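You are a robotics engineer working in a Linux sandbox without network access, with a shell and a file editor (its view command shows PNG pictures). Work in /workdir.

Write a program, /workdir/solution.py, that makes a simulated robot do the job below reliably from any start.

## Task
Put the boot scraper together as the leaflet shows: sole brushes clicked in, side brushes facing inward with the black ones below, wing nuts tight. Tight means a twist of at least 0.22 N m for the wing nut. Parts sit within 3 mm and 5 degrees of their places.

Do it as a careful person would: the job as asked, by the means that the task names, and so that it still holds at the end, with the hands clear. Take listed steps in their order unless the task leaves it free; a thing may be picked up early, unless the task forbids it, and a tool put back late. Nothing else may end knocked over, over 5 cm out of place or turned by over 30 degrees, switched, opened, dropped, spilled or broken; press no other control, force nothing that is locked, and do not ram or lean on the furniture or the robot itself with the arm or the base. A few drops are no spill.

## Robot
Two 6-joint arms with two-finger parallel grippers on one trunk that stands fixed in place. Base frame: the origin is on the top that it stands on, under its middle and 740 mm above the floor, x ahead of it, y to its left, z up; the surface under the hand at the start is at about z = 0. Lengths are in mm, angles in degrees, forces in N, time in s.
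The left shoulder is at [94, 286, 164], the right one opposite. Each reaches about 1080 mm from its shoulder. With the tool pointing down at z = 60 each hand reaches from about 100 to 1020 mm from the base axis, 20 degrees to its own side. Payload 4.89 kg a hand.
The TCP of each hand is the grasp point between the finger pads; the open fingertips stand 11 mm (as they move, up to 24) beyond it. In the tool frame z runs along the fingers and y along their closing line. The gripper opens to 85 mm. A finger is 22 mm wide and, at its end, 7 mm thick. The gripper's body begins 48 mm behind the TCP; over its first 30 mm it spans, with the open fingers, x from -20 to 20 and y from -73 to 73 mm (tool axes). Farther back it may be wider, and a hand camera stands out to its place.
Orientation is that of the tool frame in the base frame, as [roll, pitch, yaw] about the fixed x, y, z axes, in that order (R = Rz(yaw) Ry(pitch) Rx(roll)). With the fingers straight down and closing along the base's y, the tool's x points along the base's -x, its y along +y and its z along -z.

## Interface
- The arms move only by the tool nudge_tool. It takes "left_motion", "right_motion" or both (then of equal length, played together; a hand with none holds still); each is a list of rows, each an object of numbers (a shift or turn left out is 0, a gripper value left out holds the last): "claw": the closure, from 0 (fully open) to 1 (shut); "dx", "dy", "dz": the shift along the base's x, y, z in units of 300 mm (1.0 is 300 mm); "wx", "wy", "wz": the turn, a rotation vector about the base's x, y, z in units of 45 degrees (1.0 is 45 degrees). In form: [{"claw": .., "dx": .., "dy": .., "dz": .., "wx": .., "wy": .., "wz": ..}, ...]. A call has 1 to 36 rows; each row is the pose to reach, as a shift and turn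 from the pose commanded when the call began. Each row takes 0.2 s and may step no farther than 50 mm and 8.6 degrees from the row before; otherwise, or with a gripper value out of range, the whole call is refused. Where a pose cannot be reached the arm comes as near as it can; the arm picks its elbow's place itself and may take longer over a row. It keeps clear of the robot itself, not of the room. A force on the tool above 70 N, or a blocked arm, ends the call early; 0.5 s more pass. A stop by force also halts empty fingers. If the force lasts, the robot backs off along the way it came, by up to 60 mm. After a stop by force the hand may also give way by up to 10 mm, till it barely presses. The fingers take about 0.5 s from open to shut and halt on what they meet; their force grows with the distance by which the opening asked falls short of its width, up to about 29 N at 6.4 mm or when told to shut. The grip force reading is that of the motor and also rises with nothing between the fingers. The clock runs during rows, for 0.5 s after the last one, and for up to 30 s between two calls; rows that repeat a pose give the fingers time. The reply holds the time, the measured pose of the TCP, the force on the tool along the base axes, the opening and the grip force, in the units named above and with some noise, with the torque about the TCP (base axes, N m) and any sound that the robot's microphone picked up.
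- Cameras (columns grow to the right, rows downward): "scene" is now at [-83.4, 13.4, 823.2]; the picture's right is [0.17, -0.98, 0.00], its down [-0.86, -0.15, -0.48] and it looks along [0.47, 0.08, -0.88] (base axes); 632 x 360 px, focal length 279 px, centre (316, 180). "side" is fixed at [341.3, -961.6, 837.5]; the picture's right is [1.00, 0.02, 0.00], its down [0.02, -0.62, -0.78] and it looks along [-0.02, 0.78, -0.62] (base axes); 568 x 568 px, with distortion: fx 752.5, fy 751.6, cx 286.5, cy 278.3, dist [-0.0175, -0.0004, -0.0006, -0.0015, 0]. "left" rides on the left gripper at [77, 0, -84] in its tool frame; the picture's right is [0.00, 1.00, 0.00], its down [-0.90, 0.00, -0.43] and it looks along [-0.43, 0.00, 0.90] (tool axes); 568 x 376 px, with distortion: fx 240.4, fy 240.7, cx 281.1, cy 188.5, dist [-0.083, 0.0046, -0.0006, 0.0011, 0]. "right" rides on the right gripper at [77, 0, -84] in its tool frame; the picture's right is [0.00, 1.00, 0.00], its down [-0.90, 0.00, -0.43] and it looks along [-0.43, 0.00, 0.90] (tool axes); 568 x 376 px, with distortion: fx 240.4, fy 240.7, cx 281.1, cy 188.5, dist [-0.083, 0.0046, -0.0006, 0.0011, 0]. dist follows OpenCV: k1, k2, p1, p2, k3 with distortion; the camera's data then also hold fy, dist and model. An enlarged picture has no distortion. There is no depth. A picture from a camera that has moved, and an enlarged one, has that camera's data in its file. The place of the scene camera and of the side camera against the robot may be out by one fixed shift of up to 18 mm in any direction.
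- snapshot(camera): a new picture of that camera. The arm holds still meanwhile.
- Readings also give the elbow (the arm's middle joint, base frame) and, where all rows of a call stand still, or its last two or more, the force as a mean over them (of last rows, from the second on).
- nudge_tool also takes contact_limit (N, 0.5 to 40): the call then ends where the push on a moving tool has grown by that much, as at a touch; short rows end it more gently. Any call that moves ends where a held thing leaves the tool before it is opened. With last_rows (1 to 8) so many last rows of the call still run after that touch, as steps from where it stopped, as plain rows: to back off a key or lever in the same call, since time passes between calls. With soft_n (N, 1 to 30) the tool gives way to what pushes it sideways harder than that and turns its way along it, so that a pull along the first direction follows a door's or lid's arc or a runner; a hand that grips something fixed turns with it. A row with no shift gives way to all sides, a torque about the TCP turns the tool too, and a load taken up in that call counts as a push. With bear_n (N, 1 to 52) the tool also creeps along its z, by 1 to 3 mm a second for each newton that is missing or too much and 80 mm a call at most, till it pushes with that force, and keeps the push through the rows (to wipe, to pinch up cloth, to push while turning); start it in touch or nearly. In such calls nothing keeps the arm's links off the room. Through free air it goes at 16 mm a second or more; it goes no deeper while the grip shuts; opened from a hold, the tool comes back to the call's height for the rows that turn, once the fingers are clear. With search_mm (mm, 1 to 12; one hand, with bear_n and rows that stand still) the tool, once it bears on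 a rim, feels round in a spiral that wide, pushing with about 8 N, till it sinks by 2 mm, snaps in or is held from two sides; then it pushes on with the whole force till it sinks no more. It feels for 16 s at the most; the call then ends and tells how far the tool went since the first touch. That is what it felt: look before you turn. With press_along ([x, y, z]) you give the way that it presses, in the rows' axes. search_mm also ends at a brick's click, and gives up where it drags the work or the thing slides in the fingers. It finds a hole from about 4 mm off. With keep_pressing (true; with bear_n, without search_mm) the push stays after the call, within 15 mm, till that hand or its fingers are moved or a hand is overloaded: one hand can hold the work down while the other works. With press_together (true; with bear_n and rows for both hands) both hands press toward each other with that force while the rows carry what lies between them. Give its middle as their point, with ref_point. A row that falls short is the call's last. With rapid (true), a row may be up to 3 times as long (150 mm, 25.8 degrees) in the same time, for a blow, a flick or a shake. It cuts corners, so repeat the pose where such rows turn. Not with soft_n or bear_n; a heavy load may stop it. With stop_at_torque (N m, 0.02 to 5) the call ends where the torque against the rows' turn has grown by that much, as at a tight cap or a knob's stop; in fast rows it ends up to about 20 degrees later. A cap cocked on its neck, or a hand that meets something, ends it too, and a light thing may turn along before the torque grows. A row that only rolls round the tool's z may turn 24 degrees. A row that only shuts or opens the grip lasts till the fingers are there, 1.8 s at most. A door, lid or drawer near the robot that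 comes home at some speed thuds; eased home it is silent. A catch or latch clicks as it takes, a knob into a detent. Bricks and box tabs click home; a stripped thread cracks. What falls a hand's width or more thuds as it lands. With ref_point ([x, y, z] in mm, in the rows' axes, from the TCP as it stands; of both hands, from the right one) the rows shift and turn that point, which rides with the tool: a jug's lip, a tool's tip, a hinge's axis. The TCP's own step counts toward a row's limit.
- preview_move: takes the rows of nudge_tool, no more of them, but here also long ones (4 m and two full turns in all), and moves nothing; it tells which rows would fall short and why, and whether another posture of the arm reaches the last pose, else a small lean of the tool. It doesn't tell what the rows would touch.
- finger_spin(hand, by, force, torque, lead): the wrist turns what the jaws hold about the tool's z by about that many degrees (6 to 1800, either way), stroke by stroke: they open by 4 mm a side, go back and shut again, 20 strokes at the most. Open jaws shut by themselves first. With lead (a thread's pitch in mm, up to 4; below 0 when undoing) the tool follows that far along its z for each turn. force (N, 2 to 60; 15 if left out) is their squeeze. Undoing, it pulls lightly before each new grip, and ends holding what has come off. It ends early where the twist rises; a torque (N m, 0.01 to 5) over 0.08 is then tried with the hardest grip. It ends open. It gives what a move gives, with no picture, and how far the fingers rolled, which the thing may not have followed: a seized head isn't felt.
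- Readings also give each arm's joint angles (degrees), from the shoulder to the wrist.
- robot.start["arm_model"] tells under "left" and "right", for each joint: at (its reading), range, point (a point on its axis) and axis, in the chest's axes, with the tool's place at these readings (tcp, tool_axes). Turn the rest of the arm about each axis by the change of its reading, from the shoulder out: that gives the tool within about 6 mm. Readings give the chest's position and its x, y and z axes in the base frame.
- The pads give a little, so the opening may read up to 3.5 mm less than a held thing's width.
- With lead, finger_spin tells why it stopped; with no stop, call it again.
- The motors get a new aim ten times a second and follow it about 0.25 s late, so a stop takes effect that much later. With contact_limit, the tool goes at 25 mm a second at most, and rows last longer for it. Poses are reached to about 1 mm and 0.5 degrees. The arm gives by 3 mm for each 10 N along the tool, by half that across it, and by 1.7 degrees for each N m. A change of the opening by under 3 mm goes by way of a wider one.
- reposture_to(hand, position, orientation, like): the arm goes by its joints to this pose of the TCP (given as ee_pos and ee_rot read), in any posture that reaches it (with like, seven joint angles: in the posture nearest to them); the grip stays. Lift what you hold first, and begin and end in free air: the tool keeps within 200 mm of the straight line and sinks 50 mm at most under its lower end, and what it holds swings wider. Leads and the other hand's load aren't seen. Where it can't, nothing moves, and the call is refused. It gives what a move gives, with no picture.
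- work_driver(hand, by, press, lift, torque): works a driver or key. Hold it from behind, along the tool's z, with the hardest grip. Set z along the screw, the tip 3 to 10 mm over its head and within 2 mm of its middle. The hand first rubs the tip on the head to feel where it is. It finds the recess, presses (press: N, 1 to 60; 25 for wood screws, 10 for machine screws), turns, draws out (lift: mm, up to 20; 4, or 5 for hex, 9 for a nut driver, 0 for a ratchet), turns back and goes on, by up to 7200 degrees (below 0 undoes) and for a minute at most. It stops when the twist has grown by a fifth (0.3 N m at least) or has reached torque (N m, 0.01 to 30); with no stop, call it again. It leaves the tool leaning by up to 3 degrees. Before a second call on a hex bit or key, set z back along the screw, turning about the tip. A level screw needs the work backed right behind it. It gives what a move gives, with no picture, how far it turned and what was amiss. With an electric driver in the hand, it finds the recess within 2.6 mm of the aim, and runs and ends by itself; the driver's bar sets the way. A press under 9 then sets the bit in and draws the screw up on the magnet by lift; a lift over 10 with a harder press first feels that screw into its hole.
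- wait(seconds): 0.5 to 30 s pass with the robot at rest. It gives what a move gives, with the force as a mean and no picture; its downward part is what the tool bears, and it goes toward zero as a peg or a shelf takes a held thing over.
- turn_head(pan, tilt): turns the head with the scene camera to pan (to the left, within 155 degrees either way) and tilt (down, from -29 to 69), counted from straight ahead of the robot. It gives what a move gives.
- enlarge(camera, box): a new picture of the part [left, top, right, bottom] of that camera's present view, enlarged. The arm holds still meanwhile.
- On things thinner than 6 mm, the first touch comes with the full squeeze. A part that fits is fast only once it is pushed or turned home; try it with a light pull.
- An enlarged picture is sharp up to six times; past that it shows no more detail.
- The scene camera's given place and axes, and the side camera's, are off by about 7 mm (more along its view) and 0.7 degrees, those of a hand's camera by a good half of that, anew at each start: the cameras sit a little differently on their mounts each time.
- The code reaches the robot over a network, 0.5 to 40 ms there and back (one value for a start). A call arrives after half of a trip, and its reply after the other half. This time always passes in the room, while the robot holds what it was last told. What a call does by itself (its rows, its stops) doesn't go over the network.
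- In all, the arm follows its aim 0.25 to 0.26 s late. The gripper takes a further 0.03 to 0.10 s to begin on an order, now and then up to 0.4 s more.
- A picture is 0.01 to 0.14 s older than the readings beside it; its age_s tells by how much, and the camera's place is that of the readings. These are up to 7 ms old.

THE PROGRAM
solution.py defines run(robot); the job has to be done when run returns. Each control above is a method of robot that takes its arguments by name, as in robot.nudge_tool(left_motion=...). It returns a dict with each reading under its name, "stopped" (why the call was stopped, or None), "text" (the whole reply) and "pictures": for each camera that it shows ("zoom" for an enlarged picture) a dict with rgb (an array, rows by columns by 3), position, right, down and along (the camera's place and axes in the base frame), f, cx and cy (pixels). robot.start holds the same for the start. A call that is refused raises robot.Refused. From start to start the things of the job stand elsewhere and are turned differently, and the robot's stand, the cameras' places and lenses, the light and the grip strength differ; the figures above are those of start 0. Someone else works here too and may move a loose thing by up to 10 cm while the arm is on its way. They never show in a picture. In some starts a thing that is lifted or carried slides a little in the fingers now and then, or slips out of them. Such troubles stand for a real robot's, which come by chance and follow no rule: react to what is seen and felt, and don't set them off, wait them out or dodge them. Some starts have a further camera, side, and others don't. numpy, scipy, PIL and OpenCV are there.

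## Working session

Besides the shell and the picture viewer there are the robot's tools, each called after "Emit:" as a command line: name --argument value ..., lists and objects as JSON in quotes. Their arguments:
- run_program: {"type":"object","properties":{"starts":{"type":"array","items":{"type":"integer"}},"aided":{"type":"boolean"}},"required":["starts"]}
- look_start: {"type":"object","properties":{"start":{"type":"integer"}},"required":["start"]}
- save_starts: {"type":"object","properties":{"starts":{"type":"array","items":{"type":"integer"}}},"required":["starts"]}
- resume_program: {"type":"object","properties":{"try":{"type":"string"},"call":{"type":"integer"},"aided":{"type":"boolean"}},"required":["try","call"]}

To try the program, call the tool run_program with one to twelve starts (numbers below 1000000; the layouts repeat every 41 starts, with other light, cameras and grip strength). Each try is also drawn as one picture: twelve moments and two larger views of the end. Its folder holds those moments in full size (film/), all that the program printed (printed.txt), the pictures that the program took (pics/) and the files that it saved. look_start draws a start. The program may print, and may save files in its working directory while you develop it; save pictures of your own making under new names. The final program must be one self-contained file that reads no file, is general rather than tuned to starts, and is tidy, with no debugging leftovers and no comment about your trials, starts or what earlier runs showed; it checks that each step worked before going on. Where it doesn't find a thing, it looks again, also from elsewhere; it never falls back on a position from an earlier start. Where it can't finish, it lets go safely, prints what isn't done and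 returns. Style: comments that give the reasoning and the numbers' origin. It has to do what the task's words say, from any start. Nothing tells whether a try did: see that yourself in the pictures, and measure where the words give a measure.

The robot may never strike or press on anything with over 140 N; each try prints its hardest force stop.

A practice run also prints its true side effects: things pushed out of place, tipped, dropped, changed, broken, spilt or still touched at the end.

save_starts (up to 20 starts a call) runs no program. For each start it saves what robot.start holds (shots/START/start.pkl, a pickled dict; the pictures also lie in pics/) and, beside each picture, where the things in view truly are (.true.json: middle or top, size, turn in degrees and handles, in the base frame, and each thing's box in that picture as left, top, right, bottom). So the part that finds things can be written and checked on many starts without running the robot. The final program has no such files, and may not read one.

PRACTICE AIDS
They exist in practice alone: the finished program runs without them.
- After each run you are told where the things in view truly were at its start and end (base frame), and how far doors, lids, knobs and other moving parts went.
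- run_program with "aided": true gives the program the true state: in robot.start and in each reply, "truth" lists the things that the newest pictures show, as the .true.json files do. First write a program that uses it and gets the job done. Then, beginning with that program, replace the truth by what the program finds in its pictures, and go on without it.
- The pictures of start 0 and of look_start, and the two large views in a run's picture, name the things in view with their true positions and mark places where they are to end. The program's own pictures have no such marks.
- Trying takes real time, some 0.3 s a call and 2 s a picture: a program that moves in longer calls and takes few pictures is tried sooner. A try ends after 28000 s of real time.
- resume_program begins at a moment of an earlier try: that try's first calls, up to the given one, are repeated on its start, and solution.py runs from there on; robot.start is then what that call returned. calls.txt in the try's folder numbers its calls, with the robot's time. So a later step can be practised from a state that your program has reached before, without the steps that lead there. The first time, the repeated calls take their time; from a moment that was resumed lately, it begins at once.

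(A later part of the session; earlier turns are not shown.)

```bash
cd /workdir; ls; ls src dev; cat dev/build.sh; cat src/p0*.py src/p1*.py src/p2*.py src/p3*.py
```

```text
data
dev
pics
runs
shots
solution.py
src
start0
v
dev:
base0.py
base1.py
build.sh
cal.pkl
cal0.pkl
cal1.py
cal2.pkl
cal2.py
cal3.py
cal6.pkl
kin.py
main.py
mk_rooms.py
rooms.pkl
spy.py
sweep.py
t1.py
t10.py
t11.py
t12.py
t2.py
t3.py
t4.py
t5.py
t6.py
t7.py
t8.py
t9.py
tail_collect.py
tail_prev.py
util.py

src:
p0_head.py
p1_geom.py
p2_room.py
p3_picture.py
p4_hand.py
p5_things.py
p6_find.py
p7_fit.py
p8_grip.py
#!/bin/bash
# usage: build.sh [tail.py]
cd /workdir/src; cat p[0-9]*.py > /workdir/dev/main.py
cp /workdir/dev/main.py /workdir/solution.py
if [ -n "$1" ]; then cat /workdir/dev/$1 >> /workdir/solution.py; fi
"""Puts the boot scraper together with two arms, seeing only through the hand cameras.

Lengths are in mm, angles in degrees, forces in N. A pose of a hand is six numbers: the TCP,
the tool's tilt from straight down (a rotation vector about x and y) and its yaw. At yaw 0 the
fingers close along y and the hand camera is on the robot's side of them.
"""
import itertools
from dataclasses import dataclass, replace

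import cv2
import numpy as np
from scipy import ndimage
from scipy.optimize import least_squares
from scipy.spatial.transform import Rotation
from scipy.stats import theilslopes

cv2.setNumThreads(1)


# ---------------------------------------------------------------- geometry

UP = np.array([0.0, 0.0, 1.0])
TOOL_DOWN = np.diag([-1.0, 1.0, -1.0])


class Trouble(Exception):
    """A step cannot be finished the way it was begun."""


def rotation(vector):
    return Rotation.from_rotvec(vector, degrees=True).as_matrix()


def rotation_vector(matrix):
    return Rotation.from_matrix(matrix).as_rotvec(degrees=True)


def about_z(angle):
    return rotation(np.multiply.outer(angle, UP))


def heading(angle):
    return np.stack([np.cos(np.radians(angle)), np.sin(np.radians(angle))], -1)


def wrap(angle, period=360.0):
    return (angle + period / 2) % period - period / 2


def norm(vectors):
    return np.linalg.norm(vectors, axis=-1)


def make_pose(xy, z, yaw, lean=0.0, roll=0.0):
    """lean turns the tool about its closing line (the wrist away from the camera), roll across."""
    tilt = lean * heading(yaw + 90) + roll * heading(yaw)
    return np.array([xy[0], xy[1], z, tilt[0], tilt[1], yaw], float)


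def at_height(pose, z):
    return np.r_[pose[:2], z, pose[3:]]


def tool_axes(pose):
    pose = np.asarray(pose, float)
    tilt = np.concatenate([pose[..., 3:5], np.zeros_like(pose[..., :1])], -1)
    return rotation(tilt) @ about_z(pose[..., 5]) @ TOOL_DOWN


def pose_from(position, axes):
    axis = np.cross(-UP, axes[:, 2])
    tilt = axis / max(norm(axis), 1e-9) * np.degrees(np.arctan2(norm(axis), -axes[2, 2]))
    level = rotation(-tilt) @ axes @ TOOL_DOWN
    return np.r_[position, tilt[:2], np.degrees(np.arctan2(level[1, 0], level[0, 0]))]


def from_tool(poses, points):
    """Points given in the tool frame, in the base frame, for each of the poses."""
    return np.asarray(poses)[..., None, :3] + points @ np.swapaxes(tool_axes(poses), -1, -2)


def stride(step):
    """Length of a change of pose; a row allows 50 mm or 8.6 degrees, so a degree counts 5.8."""
    return np.maximum(norm(step[..., :3]), 5.8 * norm(step[..., 3:]))


# ---------------------------------------------------------------- room and arms

def box(xy, yaw, length, width, top, wedge=False):
    """A box that stands on the table; a wedge rises along its length from nothing to its top."""
    slope = heading(np.degrees(np.arctan2(top, length))) if wedge else (0, 0)
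    return [xy[0], xy[1], *heading(yaw), length / 2, width / 2, top, *slope]


def box_distance(points, boxes):
    """Distance of each point from the nearest of the boxes."""
    x, y, cos, sin, half_length, half_width, top, run, rise = np.asarray(boxes, np.float32).T
    px, py, pz = np.moveaxis(np.asarray(points, np.float32), -1, 0)[..., None]
    along, across = (px - x) * cos + (py - y) * sin, (py - y) * cos - (px - x) * sin
    outside = np.sqrt(np.maximum(np.abs(along) - half_length, 0) ** 2 + np.maximum(pz - top, 0) ** 2
                      + np.maximum(np.abs(across) - half_width, 0) ** 2)
    return np.maximum(outside, pz * run - (along + half_length) * rise).min(-1)


def on_table(xy):
    return np.concatenate([xy, np.zeros_like(xy[..., :1])], -1)


def sphere_gap(centres, radii, others, other_radii):
    gaps = norm(centres[..., :, None, :] - others[..., None, :, :])
    return (gaps - radii[:, None] - other_radii).min((-1, -2))


def fingertip(width):
    """How far the tips stand beyond the TCP: they swing on 57 mm links, 11 mm when open."""
    return 11 + 57.15 * (np.sqrt(1 - ((width / 2 - 5.75) / 57.15) ** 2) - 0.766)


# Camera, the box opposite it, body, knuckles and fingers as spheres in the tool frame (x, y, z, radius).
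HAND_SPHERES = np.array([[82, 0, -107, 27], [-45, 0, -108, 30], [0, 0, -135, 45], [0, 0, -95, 45],
                         [0, -49, -80, 22], [0, 49, -80, 22], [0, -48, -42, 24], [0, 48, -42, 24],
                         [0, -28, 5, 20], [0, 28, 5, 20]], float)
CAMERA_AT = np.array([77.0, 0.0, -84.0])


class Linkage:
    """Where the links of one arm go for a pose of its hand, with the elbow up.

    The lengths are those of robot.start["arm_model"]. The forearm swings in a plane through the
    first axis; the upper arm and the tool lie 138 and 134 mm beside it, toward the other arm.
    """
    UPPER, FORE, WRIST, TOOL, ASIDE = 425.0, 392.0, 100.0, 242.0, 134.0

    def __init__(self, shoulder):
        self.shoulder = np.asarray(shoulder, float)
        self.inward = -np.sign(self.shoulder[1])

    def bearing(self, poses):
        """Direction of the arm's plane; the last joint stands at the hand's yaw less this."""
        wrist = (poses[..., :3] - self.TOOL * tool_axes(poses)[..., 2] - self.shoulder)[..., :2]
        aside = np.arcsin(np.minimum(self.ASIDE / norm(wrist), 1))
        return np.degrees(np.arctan2(wrist[..., 1], wrist[..., 0]) - self.inward * aside)

    def unwound(self, poses):
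        """The same poses, with the yaw counted the way the last joint gets there."""
        poses = np.array(poses, float)
        bearing = self.bearing(poses)
        poses[..., 5] = bearing + wrap(poses[..., 5] - bearing)
        return poses

    def spheres(self, poses):
        """Centres (pose by sphere), radii, and how far each pose is from what the arm cannot do."""
        poses = np.atleast_2d(poses)
        axes = tool_axes(poses)
        tool = axes[:, :, 2]
        out = np.c_[heading(self.bearing(poses)), np.zeros(len(poses))]
        left = np.cross(UP, out)
        aside = self.inward * left
        wrist2 = poses[:, :3] - self.TOOL * tool
        link = np.cross(tool, left)
        link /= norm(link)[:, None]
        wrist1 = wrist2 - self.WRIST * link - self.ASIDE * aside
        reach = wrist1 - self.shoulder
        span = norm(reach)
        bend = (self.UPPER ** 2 + span ** 2 - self.FORE ** 2) / (2 * self.UPPER * span)
        rise = np.arctan2(reach[:, 2], (reach * out).sum(1)) + np.arccos(np.clip(bend, -1, 1))
        elbow = self.shoulder + self.UPPER * (np.cos(rise)[:, None] * out + np.outer(np.sin(rise), UP))
        shoulder = self.shoulder + 0 * out

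        def rod(start, end, radius, count):
            shares = np.linspace(0, 1, count)[:, None]
            return start[:, None] + shares * (end - start)[:, None], np.full(count, radius)

        # Radii of the housings, as seen beside lengths that are known.
        root = [rod(shoulder - 140 * UP, shoulder + 20 * UP, 64.0, 3),
                rod(shoulder + 50 * aside, shoulder + 150 * aside, 61.0, 3),
                rod(shoulder + 138 * aside, elbow + 138 * aside, 52.0, 10)]
        middle = [rod(elbow + 20 * aside, elbow + 147 * aside, 60.0, 3),
                  rod(elbow + 7 * aside, wrist1 + 7 * aside, 42.0, 10)]
        end = [rod(wrist1 - 13 * aside, wrist1 + 90 * aside, 44.0, 3),
               rod(wrist2 - 110 * link, wrist2, 44.0, 3),
               rod(wrist2 - 20 * tool, wrist2 + 60 * tool, 44.0, 3),
               (from_tool(poses, HAND_SPHERES[:, :3]), HAND_SPHERES[:, 3])]

        def joined(rods):
            return np.concatenate([c for c, _ in rods], 1), np.concatenate([r for _, r in rods])

        # The last joint ends at 175 degrees and the elbow's ends leave a span of 118 to 817 mm.
        # preview_move refuses poses in which these spheres come within 25 mm of the arm's own root.
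        spin = np.degrees(np.arccos(np.clip(-(axes[:, :, 0] * link).sum(1), -1, 1)))
        slack = np.min([2 * (168 - spin), 2 * (810 - span), span - 130, 2 * (175 - np.degrees(rise)),
                        norm((wrist2 - self.shoulder)[:, :2]) - self.ASIDE - 20,
                        sphere_gap(*joined(end), *joined(root)) - 25], 0)
        return (*joined(root + middle + end), slack)

# ---------------------------------------------------------------- pictures

class Camera:
    """What is learnt about a hand camera: how it sits off its given place, and its colour cast."""

    def __init__(self):
        self.mount = np.zeros(6)  # shift and turn, in the camera's own axes
        self.table_tint = None


class Picture:
    def __init__(self, data, camera):
        self.rgb = np.asarray(data["rgb"])
        self.camera = camera
        self.given_place = np.array(data["position"], float)
        self.given_axes = np.array([data["right"], data["down"], data["along"]], float).T
        self.focal = np.array([data["f"], data.get("fy") or data["f"]], float)
        self.centre = np.array([data["cx"], data["cy"]], float)
        self.distortion = np.array(data["dist"], float) if "dist" in data else np.zeros(5)
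        self.hidden = np.zeros(self.rgb.shape[:2], np.uint8)  # where the robot is in the way

    @property
    def place(self):
        return self.given_place + self.given_axes @ self.camera.mount[:3]

    @property
    def axes(self):
        return self.given_axes @ rotation(self.camera.mount[3:])

    def project(self, points):
        """Pixels of points; those behind or far beside the camera get a pixel far outside."""
        local = (np.asarray(points, float) - self.place) @ self.axes
        depth = np.maximum(local[..., 2], 1e-3)
        x, y = local[..., 0] / depth, local[..., 1] / depth
        k1, k2, p1, p2, _ = self.distortion
        r2 = np.minimum(x * x + y * y, 4.0)
        gain = 1 + k1 * r2 + k2 * r2 * r2
        pixels = np.stack([x * gain + 2 * p1 * x * y + p2 * (r2 + 2 * x * x),
                           y * gain + 2 * p2 * x * y + p1 * (r2 + 2 * y * y)], -1)
        return np.clip(pixels * self.focal + self.centre, -1e4, 1e4)

    def shows(self, points):
        column, row = np.moveaxis(np.round(self.project(points)).astype(int), -1, 0)
        rows, columns = self.hidden.shape
        inside = (column > 1) & (column < columns - 2) & (row > 1) & (row < rows - 2)
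        return inside & (self.hidden[np.clip(row, 0, rows - 1), np.clip(column, 0, columns - 1)] == 0)

    def pixel_size(self, point):
        return ((point - self.place) @ self.axes[:, 2]) / self.focal[0]

    def rays(self, pixels):
        lens = np.array([[self.focal[0], 0, self.centre[0]], [0, self.focal[1], self.centre[1]], [0, 0, 1]])
        flat = cv2.undistortPoints(np.reshape(pixels, (-1, 1, 2)).astype(float), lens, self.distortion)[:, 0]
        rays = np.c_[flat, np.ones(len(flat))] @ self.axes.T
        return (rays / norm(rays)[:, None]).reshape(*np.shape(pixels)[:-1], 3)

    def hide_spheres(self, centres, radii):
        rows, columns = self.hidden.shape
        coarse = np.stack(np.meshgrid(np.linspace(0, columns, 72), np.linspace(0, rows, 48)), -1)
        views = centres - self.place
        hit = self.rays(coarse) @ views.T > np.sqrt(np.maximum(norm(views) ** 2 - radii ** 2, 1))
        self.hidden |= cv2.resize(hit.any(-1).astype(np.uint8), (columns, rows))

    def hide(self, corners):
        cv2.fillConvexPoly(self.hidden, cv2.convexHull(self.project(corners).astype(np.int32)), 1)

    def sample(self, points, blur=0.0):
        """Colours at a grid of points, smoothed over so many pixels."""
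        image = self.rgb.astype(np.float32)
        if blur > 0.3:
            image = cv2.GaussianBlur(image, (0, 0), blur)
        return cv2.remap(image, self.project(points).astype(np.float32), None, cv2.INTER_LINEAR,
                         borderMode=cv2.BORDER_REPLICATE)


def tints(rgb):
    """Red and blue against green, and green itself, as logarithms: shade changes only the last."""
    log = np.log(np.asarray(rgb, np.float32) + 2)
    return np.stack([log[..., 0] - log[..., 1], log[..., 2] - log[..., 1], log[..., 1]], -1)


def learn_table_tint(picture):
    """Table and paper are the two big smooth surfaces in view, and the table is the yellower."""
    tint = tints(cv2.GaussianBlur(picture.rgb.astype(np.float32), (0, 0), 1.5))
    slope = np.hypot(*np.gradient(tint[..., 2]))
    smooth = tint[(cv2.blur(slope, (7, 7)) < 0.008) & (tint[..., 2] > np.log(40))]
    counts, reds, blues = np.histogram2d(smooth[:, 0], smooth[:, 1], 120, [[-0.6, 0.6]] * 2)
    counts = ndimage.gaussian_filter(counts, 1.5)
    peaks = np.argwhere((counts == ndimage.maximum_filter(counts, 7)) & (counts > 0.4 * counts.max()))
    red, blue = peaks[np.argmin(peaks[:, 1])]
    near = smooth[norm(smooth[:, :2] - [reds[red] + 0.005, blues[blue] + 0.005]) < 0.04]
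    picture.camera.table_tint = np.median(near, 0)


class Plan:
    """The table seen from straight above at one height, pieced together from pictures.

    Columns run along x and rows along y. Each cell comes from the picture that sees it most
    steeply and sharply, and holds its tints less those of the bare table.
    """

    def __init__(self, pictures, low, high, z, cell):
        self.low, self.cell = np.asarray(low, float), cell
        self.xy = np.stack(np.meshgrid(np.arange(low[0], high[0], cell), np.arange(low[1], high[1], cell)), -1)
        points = on_table(self.xy) + z * UP
        self.tint = np.zeros(points.shape, np.float32)
        best, glare = np.zeros(points.shape[:2]), np.zeros(points.shape[:2], bool)
        for picture in pictures:
            rays = picture.place - points
            worth = picture.shows(points) * (rays[..., 2] / norm(rays)) ** 3 * picture.focal[0] / rays[..., 2]
            rgb = picture.sample(points, max(0.5 * cell * worth.max(), 0.7))
            better = worth > best
            self.tint[better] = tints(rgb[better]) - picture.camera.table_tint
            best[better], glare[better] = worth[better], rgb[better][:, 0] > 250
        self.seen = best > 0
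        self.glare = self.opened(glare & (self.tint[..., 1] > -0.05), 24)  # overexposed table turns white

    def opened(self, mask, narrowest):
        square = np.ones((int(narrowest / self.cell) | 1,) * 2, np.uint8)
        return cv2.morphologyEx(mask.astype(np.uint8), cv2.MORPH_OPEN, square) > 0

    def patches(self, mask, narrowest, least_area):
        """The cells' places for each connected patch of a mask, without thin bits and small ones."""
        labels, count = ndimage.label(self.opened(mask & self.seen, narrowest))
        patches = [self.xy[labels == i + 1] for i in range(count)]
        return [patch for patch in patches if len(patch) * self.cell ** 2 > least_area]


def table_corner(pictures):
    """The far and the left edge of the table, as far as the pictures show bare table."""
    plan = Plan(pictures, (0, -700), (1100, 1200), 0, 4.0)
    patches = plan.patches((norm(plan.tint[..., :2]) < 0.055) & (plan.tint[..., 2] > -1.2), 20, 5000)
    if not patches:
        raise Trouble("the table is not in view")
    return np.percentile(np.concatenate(patches), 99.7, axis=0)
```

```bash
cd /workdir; cat src/p4*.py src/p5*.py
```

```text
# ---------------------------------------------------------------- hands

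TRAVEL_Z = 180.0  # TCP height at which any held part clears the studs with room to spare
MARGIN = 14.0  # kept between an arm and the room; long rows stray by up to 8 mm
SIGHT = 13.0  # the middle of the view that the fingers leave free lies this far off the tool's z
NOTHING = np.zeros((0, 4))


def finger_points(width):
    """Outline of the two fingers in the tool frame: 22 mm wide, 7 mm thick at the tip."""
    rings = [(0, 11, 7), (6, 11, 12.5), (20, 11, 13.5), (33, 12, 17), (42, 14, 32), (62, 20, 36)]
    return np.array([[[x * half, side * min(width / 2 + y * thick, 73), fingertip(width) - back]
                      for back, half, thick in rings for x in (-1, 0, 1) for y in (0, 1)]
                     for side in (-1, 1)])


class Hand:
    """One arm: its readings, its motions and its camera."""

    def __init__(self, robot, side, room):
        self.robot, self.side, self.room = robot, side, room
        start = robot.start
        self.arm = Linkage(np.add(start["arm_model"][side]["point"][0], start["chest position"]))
        self.camera = Camera()
        self.other = None
        self.load = NOTHING  # what it holds, as spheres in the tool frame
        self.heard = ""
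        self.shunned = []  # poses at which something went wrong
        self.read(start)
        self.first_pose = self.pose
        self.aim = self.pose  # the pose commanded, from which rows are counted
        self.parked = False

    def read(self, reply):
        self.reply = reply
        axes = Rotation.from_euler("xyz", reply[self.side + "_ee_rot"], degrees=True).as_matrix()
        self.pose = self.arm.unwound(pose_from(reply[self.side + "_ee_pos"], axes))
        self.force = np.array(reply[self.side + "_wrist_force"], float)
        self.moment = np.array(reply[self.side + "_moment"], float)
        self.width = reply[self.side + "_gripper_width"]
        self.heard += " ".join(line for line in reply["text"].splitlines() if line.startswith("heard"))

    # -- single calls

    def follow(self, poses, width=None, **options):
        """One call through the poses. Returns whether it ran to its end."""
        poses = np.atleast_2d(poses)
        shifts = (poses[:, :3] - self.aim[:3]) / 300
        turns = rotation_vector(tool_axes(poses) @ tool_axes(self.aim).T) / 45
        rows = [dict(zip(("dx", "dy", "dz", "wx", "wy", "wz"), row.tolist())) for row in np.c_[shifts, turns]]
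        if width is not None:
            rows[0]["claw"] = float(1 - width / 85)
        self.read(self.robot.nudge_tool(**{self.side + "_motion": rows}, **options))
        self.parked = False
        stopped = bool(self.reply["stopped"])
        led_by_force = "bear_n" in options or "soft_n" in options
        fell_short = stride(self.pose - self.arm.unwound(poses[-1])) > 25
        self.aim = self.pose if stopped or led_by_force or fell_short else self.arm.unwound(poses[-1])
        if fell_short and not (stopped or led_by_force):
            self.shunned.append(self.arm.unwound(poses[-1]))
        return not (stopped or (fell_short and not led_by_force))

    def hold(self, rows=1, width=None, **options):
        return self.follow([self.aim] * rows, width, **options)

    def line(self, goal, width=None, step=45.0, ease=False, **options):
        """A straight move. The arm strays the more the longer its last rows, so ease shortens them."""
        start = self.aim
        length = stride(goal - start)
        rests, last = [0.0], 1.0 if ease else step
        while rests[-1] + last < length:
            rests.append(rests[-1] + last)
            last = min(1.5 * last, step)
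        poses = [goal + (start - goal) * rest / max(length, 1e-9) for rest in reversed(rests)]
        # 20 rows turn by less than half a turn, beyond which a rotation vector is ambiguous.
        return all(self.follow(poses[i:i + 20], width, **options) for i in range(0, len(poses), 20))

    def creep(self, goal, force=7.0):
        """A slow, straight move among things, which ends at a touch. Returns whether it got there."""
        return self.line(self.arm.unwound(goal), step=10, ease=True, contact_limit=force)

    def settle(self, goal, tolerance=0.55):
        """Creeps to a pose and corrects by the readings; the aim has steps of 1 mm and 0.5 degrees."""
        goal = self.arm.unwound(goal)
        if not self.creep(goal):
            raise Trouble("the hand met something")
        for _ in range(10):
            error = goal - self.pose
            sideways = (error[:3] @ tool_axes(goal))[:2]
            if max(np.abs(sideways).max(), abs(error[2]) / 2, np.abs(error[3:]).max() * 1.75) < tolerance:
                break
            self.follow(self.aim + 0.7 * error)

    def sink(self, z, force):
        """Lets the tool bear down with a force, till it is at a height or sinks no more.

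        Returns how far it stays above that height. It sinks by 1.8 mm a second for each newton.
        """
        before = np.inf
        while z + 1.5 < self.pose[2] < before - 0.5:
            before = self.pose[2]
            self.hold(int(np.clip((before - z) / (0.36 * force) - 1, 2, 12)), bear_n=force)
        return self.pose[2] - z

    def rise(self, z=TRAVEL_Z):
        """Straight up, slowly at first, since the fingers may be between things."""
        start = self.aim
        heights = start[2] + np.cumsum(np.minimum(2 * 1.25 ** np.arange(35), 45))
        if z > start[2]:
            self.follow([at_height(start, h) for h in heights[heights < z]] + [at_height(start, z)])

    # -- free ways

    def room_left(self, poses, load=None, boxes=None, other=None, fingers=True):
        """Least gap at each pose between this arm and everything else, its own limits included."""
        poses = np.atleast_2d(poses)
        load = self.load if load is None else load
        centres, radii, slack = self.arm.spheres(poses)
        moving = slice(6, None if fingers else -4)  # the first six make up the shoulder
        centres = np.concatenate([centres[:, moving], from_tool(poses, load[:, :3])], 1)
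        radii = np.r_[radii[moving], load[:, 3]]
        others, other_radii, _ = self.other.arm.spheres(self.other.park_pose() if other is None else other)
        gaps = np.min([(box_distance(centres, self.room.boxes() if boxes is None else boxes) - radii).min(1),
                       sphere_gap(centres, radii, others, other_radii) - 15, slack], 0)
        for shunned in self.shunned:
            gaps[stride(poses - shunned) < 10] = 0
        return gaps

    def park_pose(self):
        """High above its own shoulder, where the other arm passes underneath."""
        return make_pose(self.arm.shoulder[:2] + [250, 100 * self.arm.inward], 620, 0)

    def route(self, start, goal, load=None, other=None):
        """Corners of the shortest clear way among a straight one and those over a grid of points."""
        start, goal = self.arm.unwound(start), self.arm.unwound(goal)
        boxes = self.room.boxes()
        ends = np.array([start, goal])
        tight = np.maximum(self.room_left(ends, load, boxes, other), -15) - 3
        known = {}

        def clear(a, b):
            key = (a.tobytes(), b.tobytes())
            if key not in known:
                poses = np.linspace(a, b, int(stride(b - a) / 20) + 2)[1:]
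                # Near an end that lies closer to something, the margin grows from what is there.
                needed = np.minimum(MARGIN, (tight + 0.1 * stride(poses[:, None] - ends)).min(1))
                known[key] = (self.room_left(poses, load, boxes, other) >= needed).all()
            return known[key]

        ways = [[start, goal]]
        for z in (270, 350, 450):
            above, over = at_height(start, max(z, start[2])), at_height(goal, max(z, goal[2]))
            ways += [[start, above, goal], [start, over, goal], [start, above, over, goal]]
            for reach, angle in itertools.product((330, 470), (-30, 0, 25, 50)):
                xy = self.arm.shoulder[:2] + reach * heading(angle * self.arm.inward)
                leave, arrive = np.r_[xy, z, start[3:]], np.r_[xy, z, goal[3:]]
                ways += [[start, (leave + arrive) / 2, goal], [start, leave, arrive, goal],
                         [start, above, leave, arrive, over, goal]]
        for way in sorted(ways, key=lambda way: (stride(np.diff(way, axis=0)) + 150).sum()):
            if all(clear(a, b) for a, b in zip(way, way[1:])):
                return way[1:]
        return None

    def travel(self, goal, width=None):
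        """Goes to a pose in free air by a clear way, the other arm having made room."""
        self.other.park()
        self._travel(goal, width, self.other.pose)

    def park(self):
        if not self.parked:
            self._travel(self.park_pose(), None, self.other.pose)
            self.parked = True

    def _travel(self, goal, width, other):
        way = self.route(self.aim, goal, other=other)
        if way is None:
            raise Trouble(f"no clear way for the {self.side} arm")
        for corner in way:
            needed = stride(corner - self.aim) > 0.5 or width is not None
            if needed and not self.line(corner, width, ease=self.room_left(corner)[0] < 2 * MARGIN):
                raise Trouble(f"the {self.side} arm was held up on its way")
            width = None

    def first_clear(self, poses, costs):
        """The cheapest of some poses in free air at which the arm is clear, or None."""
        order = np.argsort(costs)
        for chunk in np.array_split(order, len(order) // 60 + 1):
            clear = chunk[self.room_left(poses[chunk]) >= MARGIN + 4]
            if len(clear):
                return clear[0]
        return None

    def viewpoint(self, target, distance, lowest=TRAVEL_Z):
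        """A pose from which the camera sees a point from as nearly above as the room allows.

        Returns the pose and by how many degrees the view is off the vertical, or None.
        """
        ways = np.array(list(itertools.product(range(-180, 180, 20), (-24, -12, 0, 12, 24), range(-36, 37, 12))))
        poses = np.array([make_pose((0, 0), 0, yaw, SIGHT + lean, roll) for yaw, lean, roll in ways])
        sight = np.array([-np.sin(np.radians(SIGHT)), 0, np.cos(np.radians(SIGHT))])
        poses[:, :3] = target - tool_axes(poses) @ (CAMERA_AT + distance * sight)
        poses[:, 2] = np.maximum(poses[:, 2], lowest)
        poses = self.arm.unwound(poses)
        slant = norm(ways[:, 1:])
        best = self.first_clear(poses, slant + 0.1 * np.abs(poses[:, 5] - self.pose[5]))
        return None if best is None else (poses[best], slant[best])

    # -- pictures

    def picture_from(self, data, pose=None):
        """A picture with the places marked in which the arms and the own fingers hide the table."""
        pose = self.pose if pose is None else pose
        picture = Picture(data, self.camera)
        centres, radii, _ = self.arm.spheres(pose)
        picture.hide_spheres(centres[0, :-13], radii[:-13] + 12)  # the last 13 are the hand itself
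        centres, radii, _ = self.other.arm.spheres(self.other.pose)
        picture.hide_spheres(centres[0], radii + 12)
        for finger in from_tool(pose, finger_points(self.width).reshape(-1, 3)).reshape(2, -1, 6, 3):
            for lower, upper in zip(finger, finger[1:]):
                picture.hide(np.r_[lower, upper])
        return picture

    def view(self, pose):
        """What the camera would take in at a pose, as a picture whose colours mean nothing."""
        data = self.robot.start["pictures"][self.side]
        turn = tool_axes(pose) @ tool_axes(self.first_pose).T
        moved = {axis: turn @ data[axis] for axis in ("right", "down", "along")}
        moved["position"] = pose[:3] + turn @ (data["position"] - self.first_pose[:3])
        return self.picture_from({**data, **moved}, pose)

    def snapshot(self):
        return self.picture_from(self.robot.snapshot(camera=self.side)["pictures"][self.side])

    def zoom(self, points):
        """An enlarged picture that takes in the points, as far as they lie in the camera's view."""
        view = self.view(self.pose)
        size = np.array(view.rgb.shape[1::-1], float)
        pixels = np.clip(view.project(np.reshape(points, (-1, 3))), 0, size)
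        low, high = pixels.min(0), pixels.max(0)
        extent = np.minimum(np.maximum(high - low, size / 6), size)  # sharp up to six times
        low = np.clip((low + high - extent) / 2, 0, size - extent)
        frame = [int(value) for value in np.r_[low, low + extent]]
        return self.picture_from(self.robot.enlarge(camera=self.side, box=frame)["pictures"]["zoom"])


# ---------------------------------------------------------------- the kit

@dataclass(frozen=True)
class Kind:
    """Sizes as measured on the parts; the fingers always close across the width."""
    name: str
    length: float
    width: float
    height: float
    opening: float  # of the fingers on their way down
    tips: float  # height of the fingertips over the part's underside in the grip


# The tips keep above the fences (6 high), the bar's slots (20) and the sole brushes beside
# the black side brushes (8); sleeves and nuts are held low, where they stay upright best.
SOLE = Kind("sole brush", 130, 36, 36, 52, 5.0)
BAR = Kind("scraper bar", 130, 12, 42, 30, 17.5)
SLEEVE = Kind("sleeve", 18, 18, 28, 36, 4.0)
BLACK = Kind("black side brush", 156, 53, 26, 66, 11.0)
YELLOW = Kind("yellow side brush", 156, 53, 26, 66, 11.0)
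NUT = Kind("wing nut", 39, 17, 21, 34, 3.0)
KIT = {SOLE: 2, BAR: 1, SLEEVE: 4, BLACK: 2, YELLOW: 2, NUT: 4}

# In the frame of the base: x along its long side, y away from the end with the bar's slots.
PLATE_SIZE, PLATE_TOP, STUD_TOP = (244, 200), 13.0, 100.4
STUDS = np.array([[-95, -35], [-95, 65], [95, -35], [95, 65]], float)


@dataclass
class Thing:
    """A part or the base. yaw runs along its length; a side brush's bristles point left of it."""
    kind: Kind
    xy: np.ndarray
    yaw: float
    z: float = 0.0  # of its underside
    score: float = 0.0

    def points(self, local):
        """Points given in the thing's own frame, in the robot's."""
        return np.r_[self.xy, self.z] + np.asarray(local, float) @ about_z(self.yaw).T

    def corners(self, spare=0.0):
        half = np.array([self.kind.length / 2 + spare, self.kind.width / 2 + spare])
        return self.points(list(itertools.product(*np.outer(half, (-1, 1)), (0, self.kind.height))))

    def spine(self):
        """Points along its middle, such that balls of its half width round them make up its shape."""
        count = int(np.ceil(self.kind.length / self.kind.width))
        half = (self.kind.length - self.kind.width) / 2
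        return self.points([[x, 0, self.kind.height / 2] for x in np.linspace(-half, half, count)])

    def box(self, width=None):
        return box(self.xy, self.yaw, self.kind.length, width or self.kind.width, self.z + self.kind.height)


BASE = Kind("base", *PLATE_SIZE, PLATE_TOP, 0, 0)


def stud_tops(base):
    return base.points(np.c_[STUDS, np.full(4, STUD_TOP)])


@dataclass(frozen=True)
class Place:
    """Where a part belongs, in the frame of the base."""
    kind: Kind
    xy: tuple
    z: float
    yaws: tuple

    def on(self, base, yaw=None):
        yaw = self.yaws[0] if yaw is None else yaw
        return Thing(self.kind, base.points([*self.xy, 0])[:2], base.yaw + yaw, base.z + self.z)


ANY_YAW = tuple(range(0, 360, 15))
# The leaflet's steps. Each layer on the studs starts at the top of the one below.
STEPS = [[Place(SOLE, (x, 21), 13, (90, 270)) for x in (-31, 31)],
         [Place(BAR, (0, -81), 13, (0, 180))],
         [Place(SLEEVE, tuple(stud), 13, ANY_YAW) for stud in STUDS],
         [Place(BLACK, (side * 81.5, 15), 41, (side * 90,)) for side in (-1, 1)],
         [Place(YELLOW, (side * 81.5, 15), 67, (side * 90,)) for side in (-1, 1)],
         [Place(NUT, tuple(stud), 93, ANY_YAW) for stud in STUDS]]


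class Room:
    """All that the arms have to keep clear of, as boxes."""

    def __init__(self):
        self.corner = None  # of the table; walls rise right behind its far and its left edge
        self.fixtures = []
        self.clutter = []
        self.base = None
        self.filled = []  # the places that hold their part
        self.loose = []

    def furniture(self):
        far, left = self.corner + 10
        walls = [box((far + 500, 0), 0, 1000, 5000, 5000), box((0, left + 500), 0, 5000, 1000, 5000)]
        # The head's pole leans back from a foot under the robot's middle.
        mast = [box((0, 0), 0, 110, 110, 135), box((-70, 0), 180, 240, 44, 950, wedge=True)]
        return walls + mast + self.fixtures

    def scraper(self):
        if self.base is None:
            return []
        shapes = [((0, 0), *PLATE_SIZE, PLATE_TOP), ((0, -81), 144, 24, 33)]  # plate and slots
        shapes += [(stud, 9, 9, STUD_TOP) for stud in STUDS]
        boxes = [box(self.base.points([*xy, 0]), self.base.yaw, *size) for xy, *size in shapes]
        for place in self.filled:  # a nut may point any way
            boxes.append(place.on(self.base).box(NUT.length if place.kind is NUT else None))
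        return boxes

    def boxes(self, without=None):
        return self.furniture() + self.scraper() + self.clutter + [
            part.box() for part in self.loose if part is not without]
```

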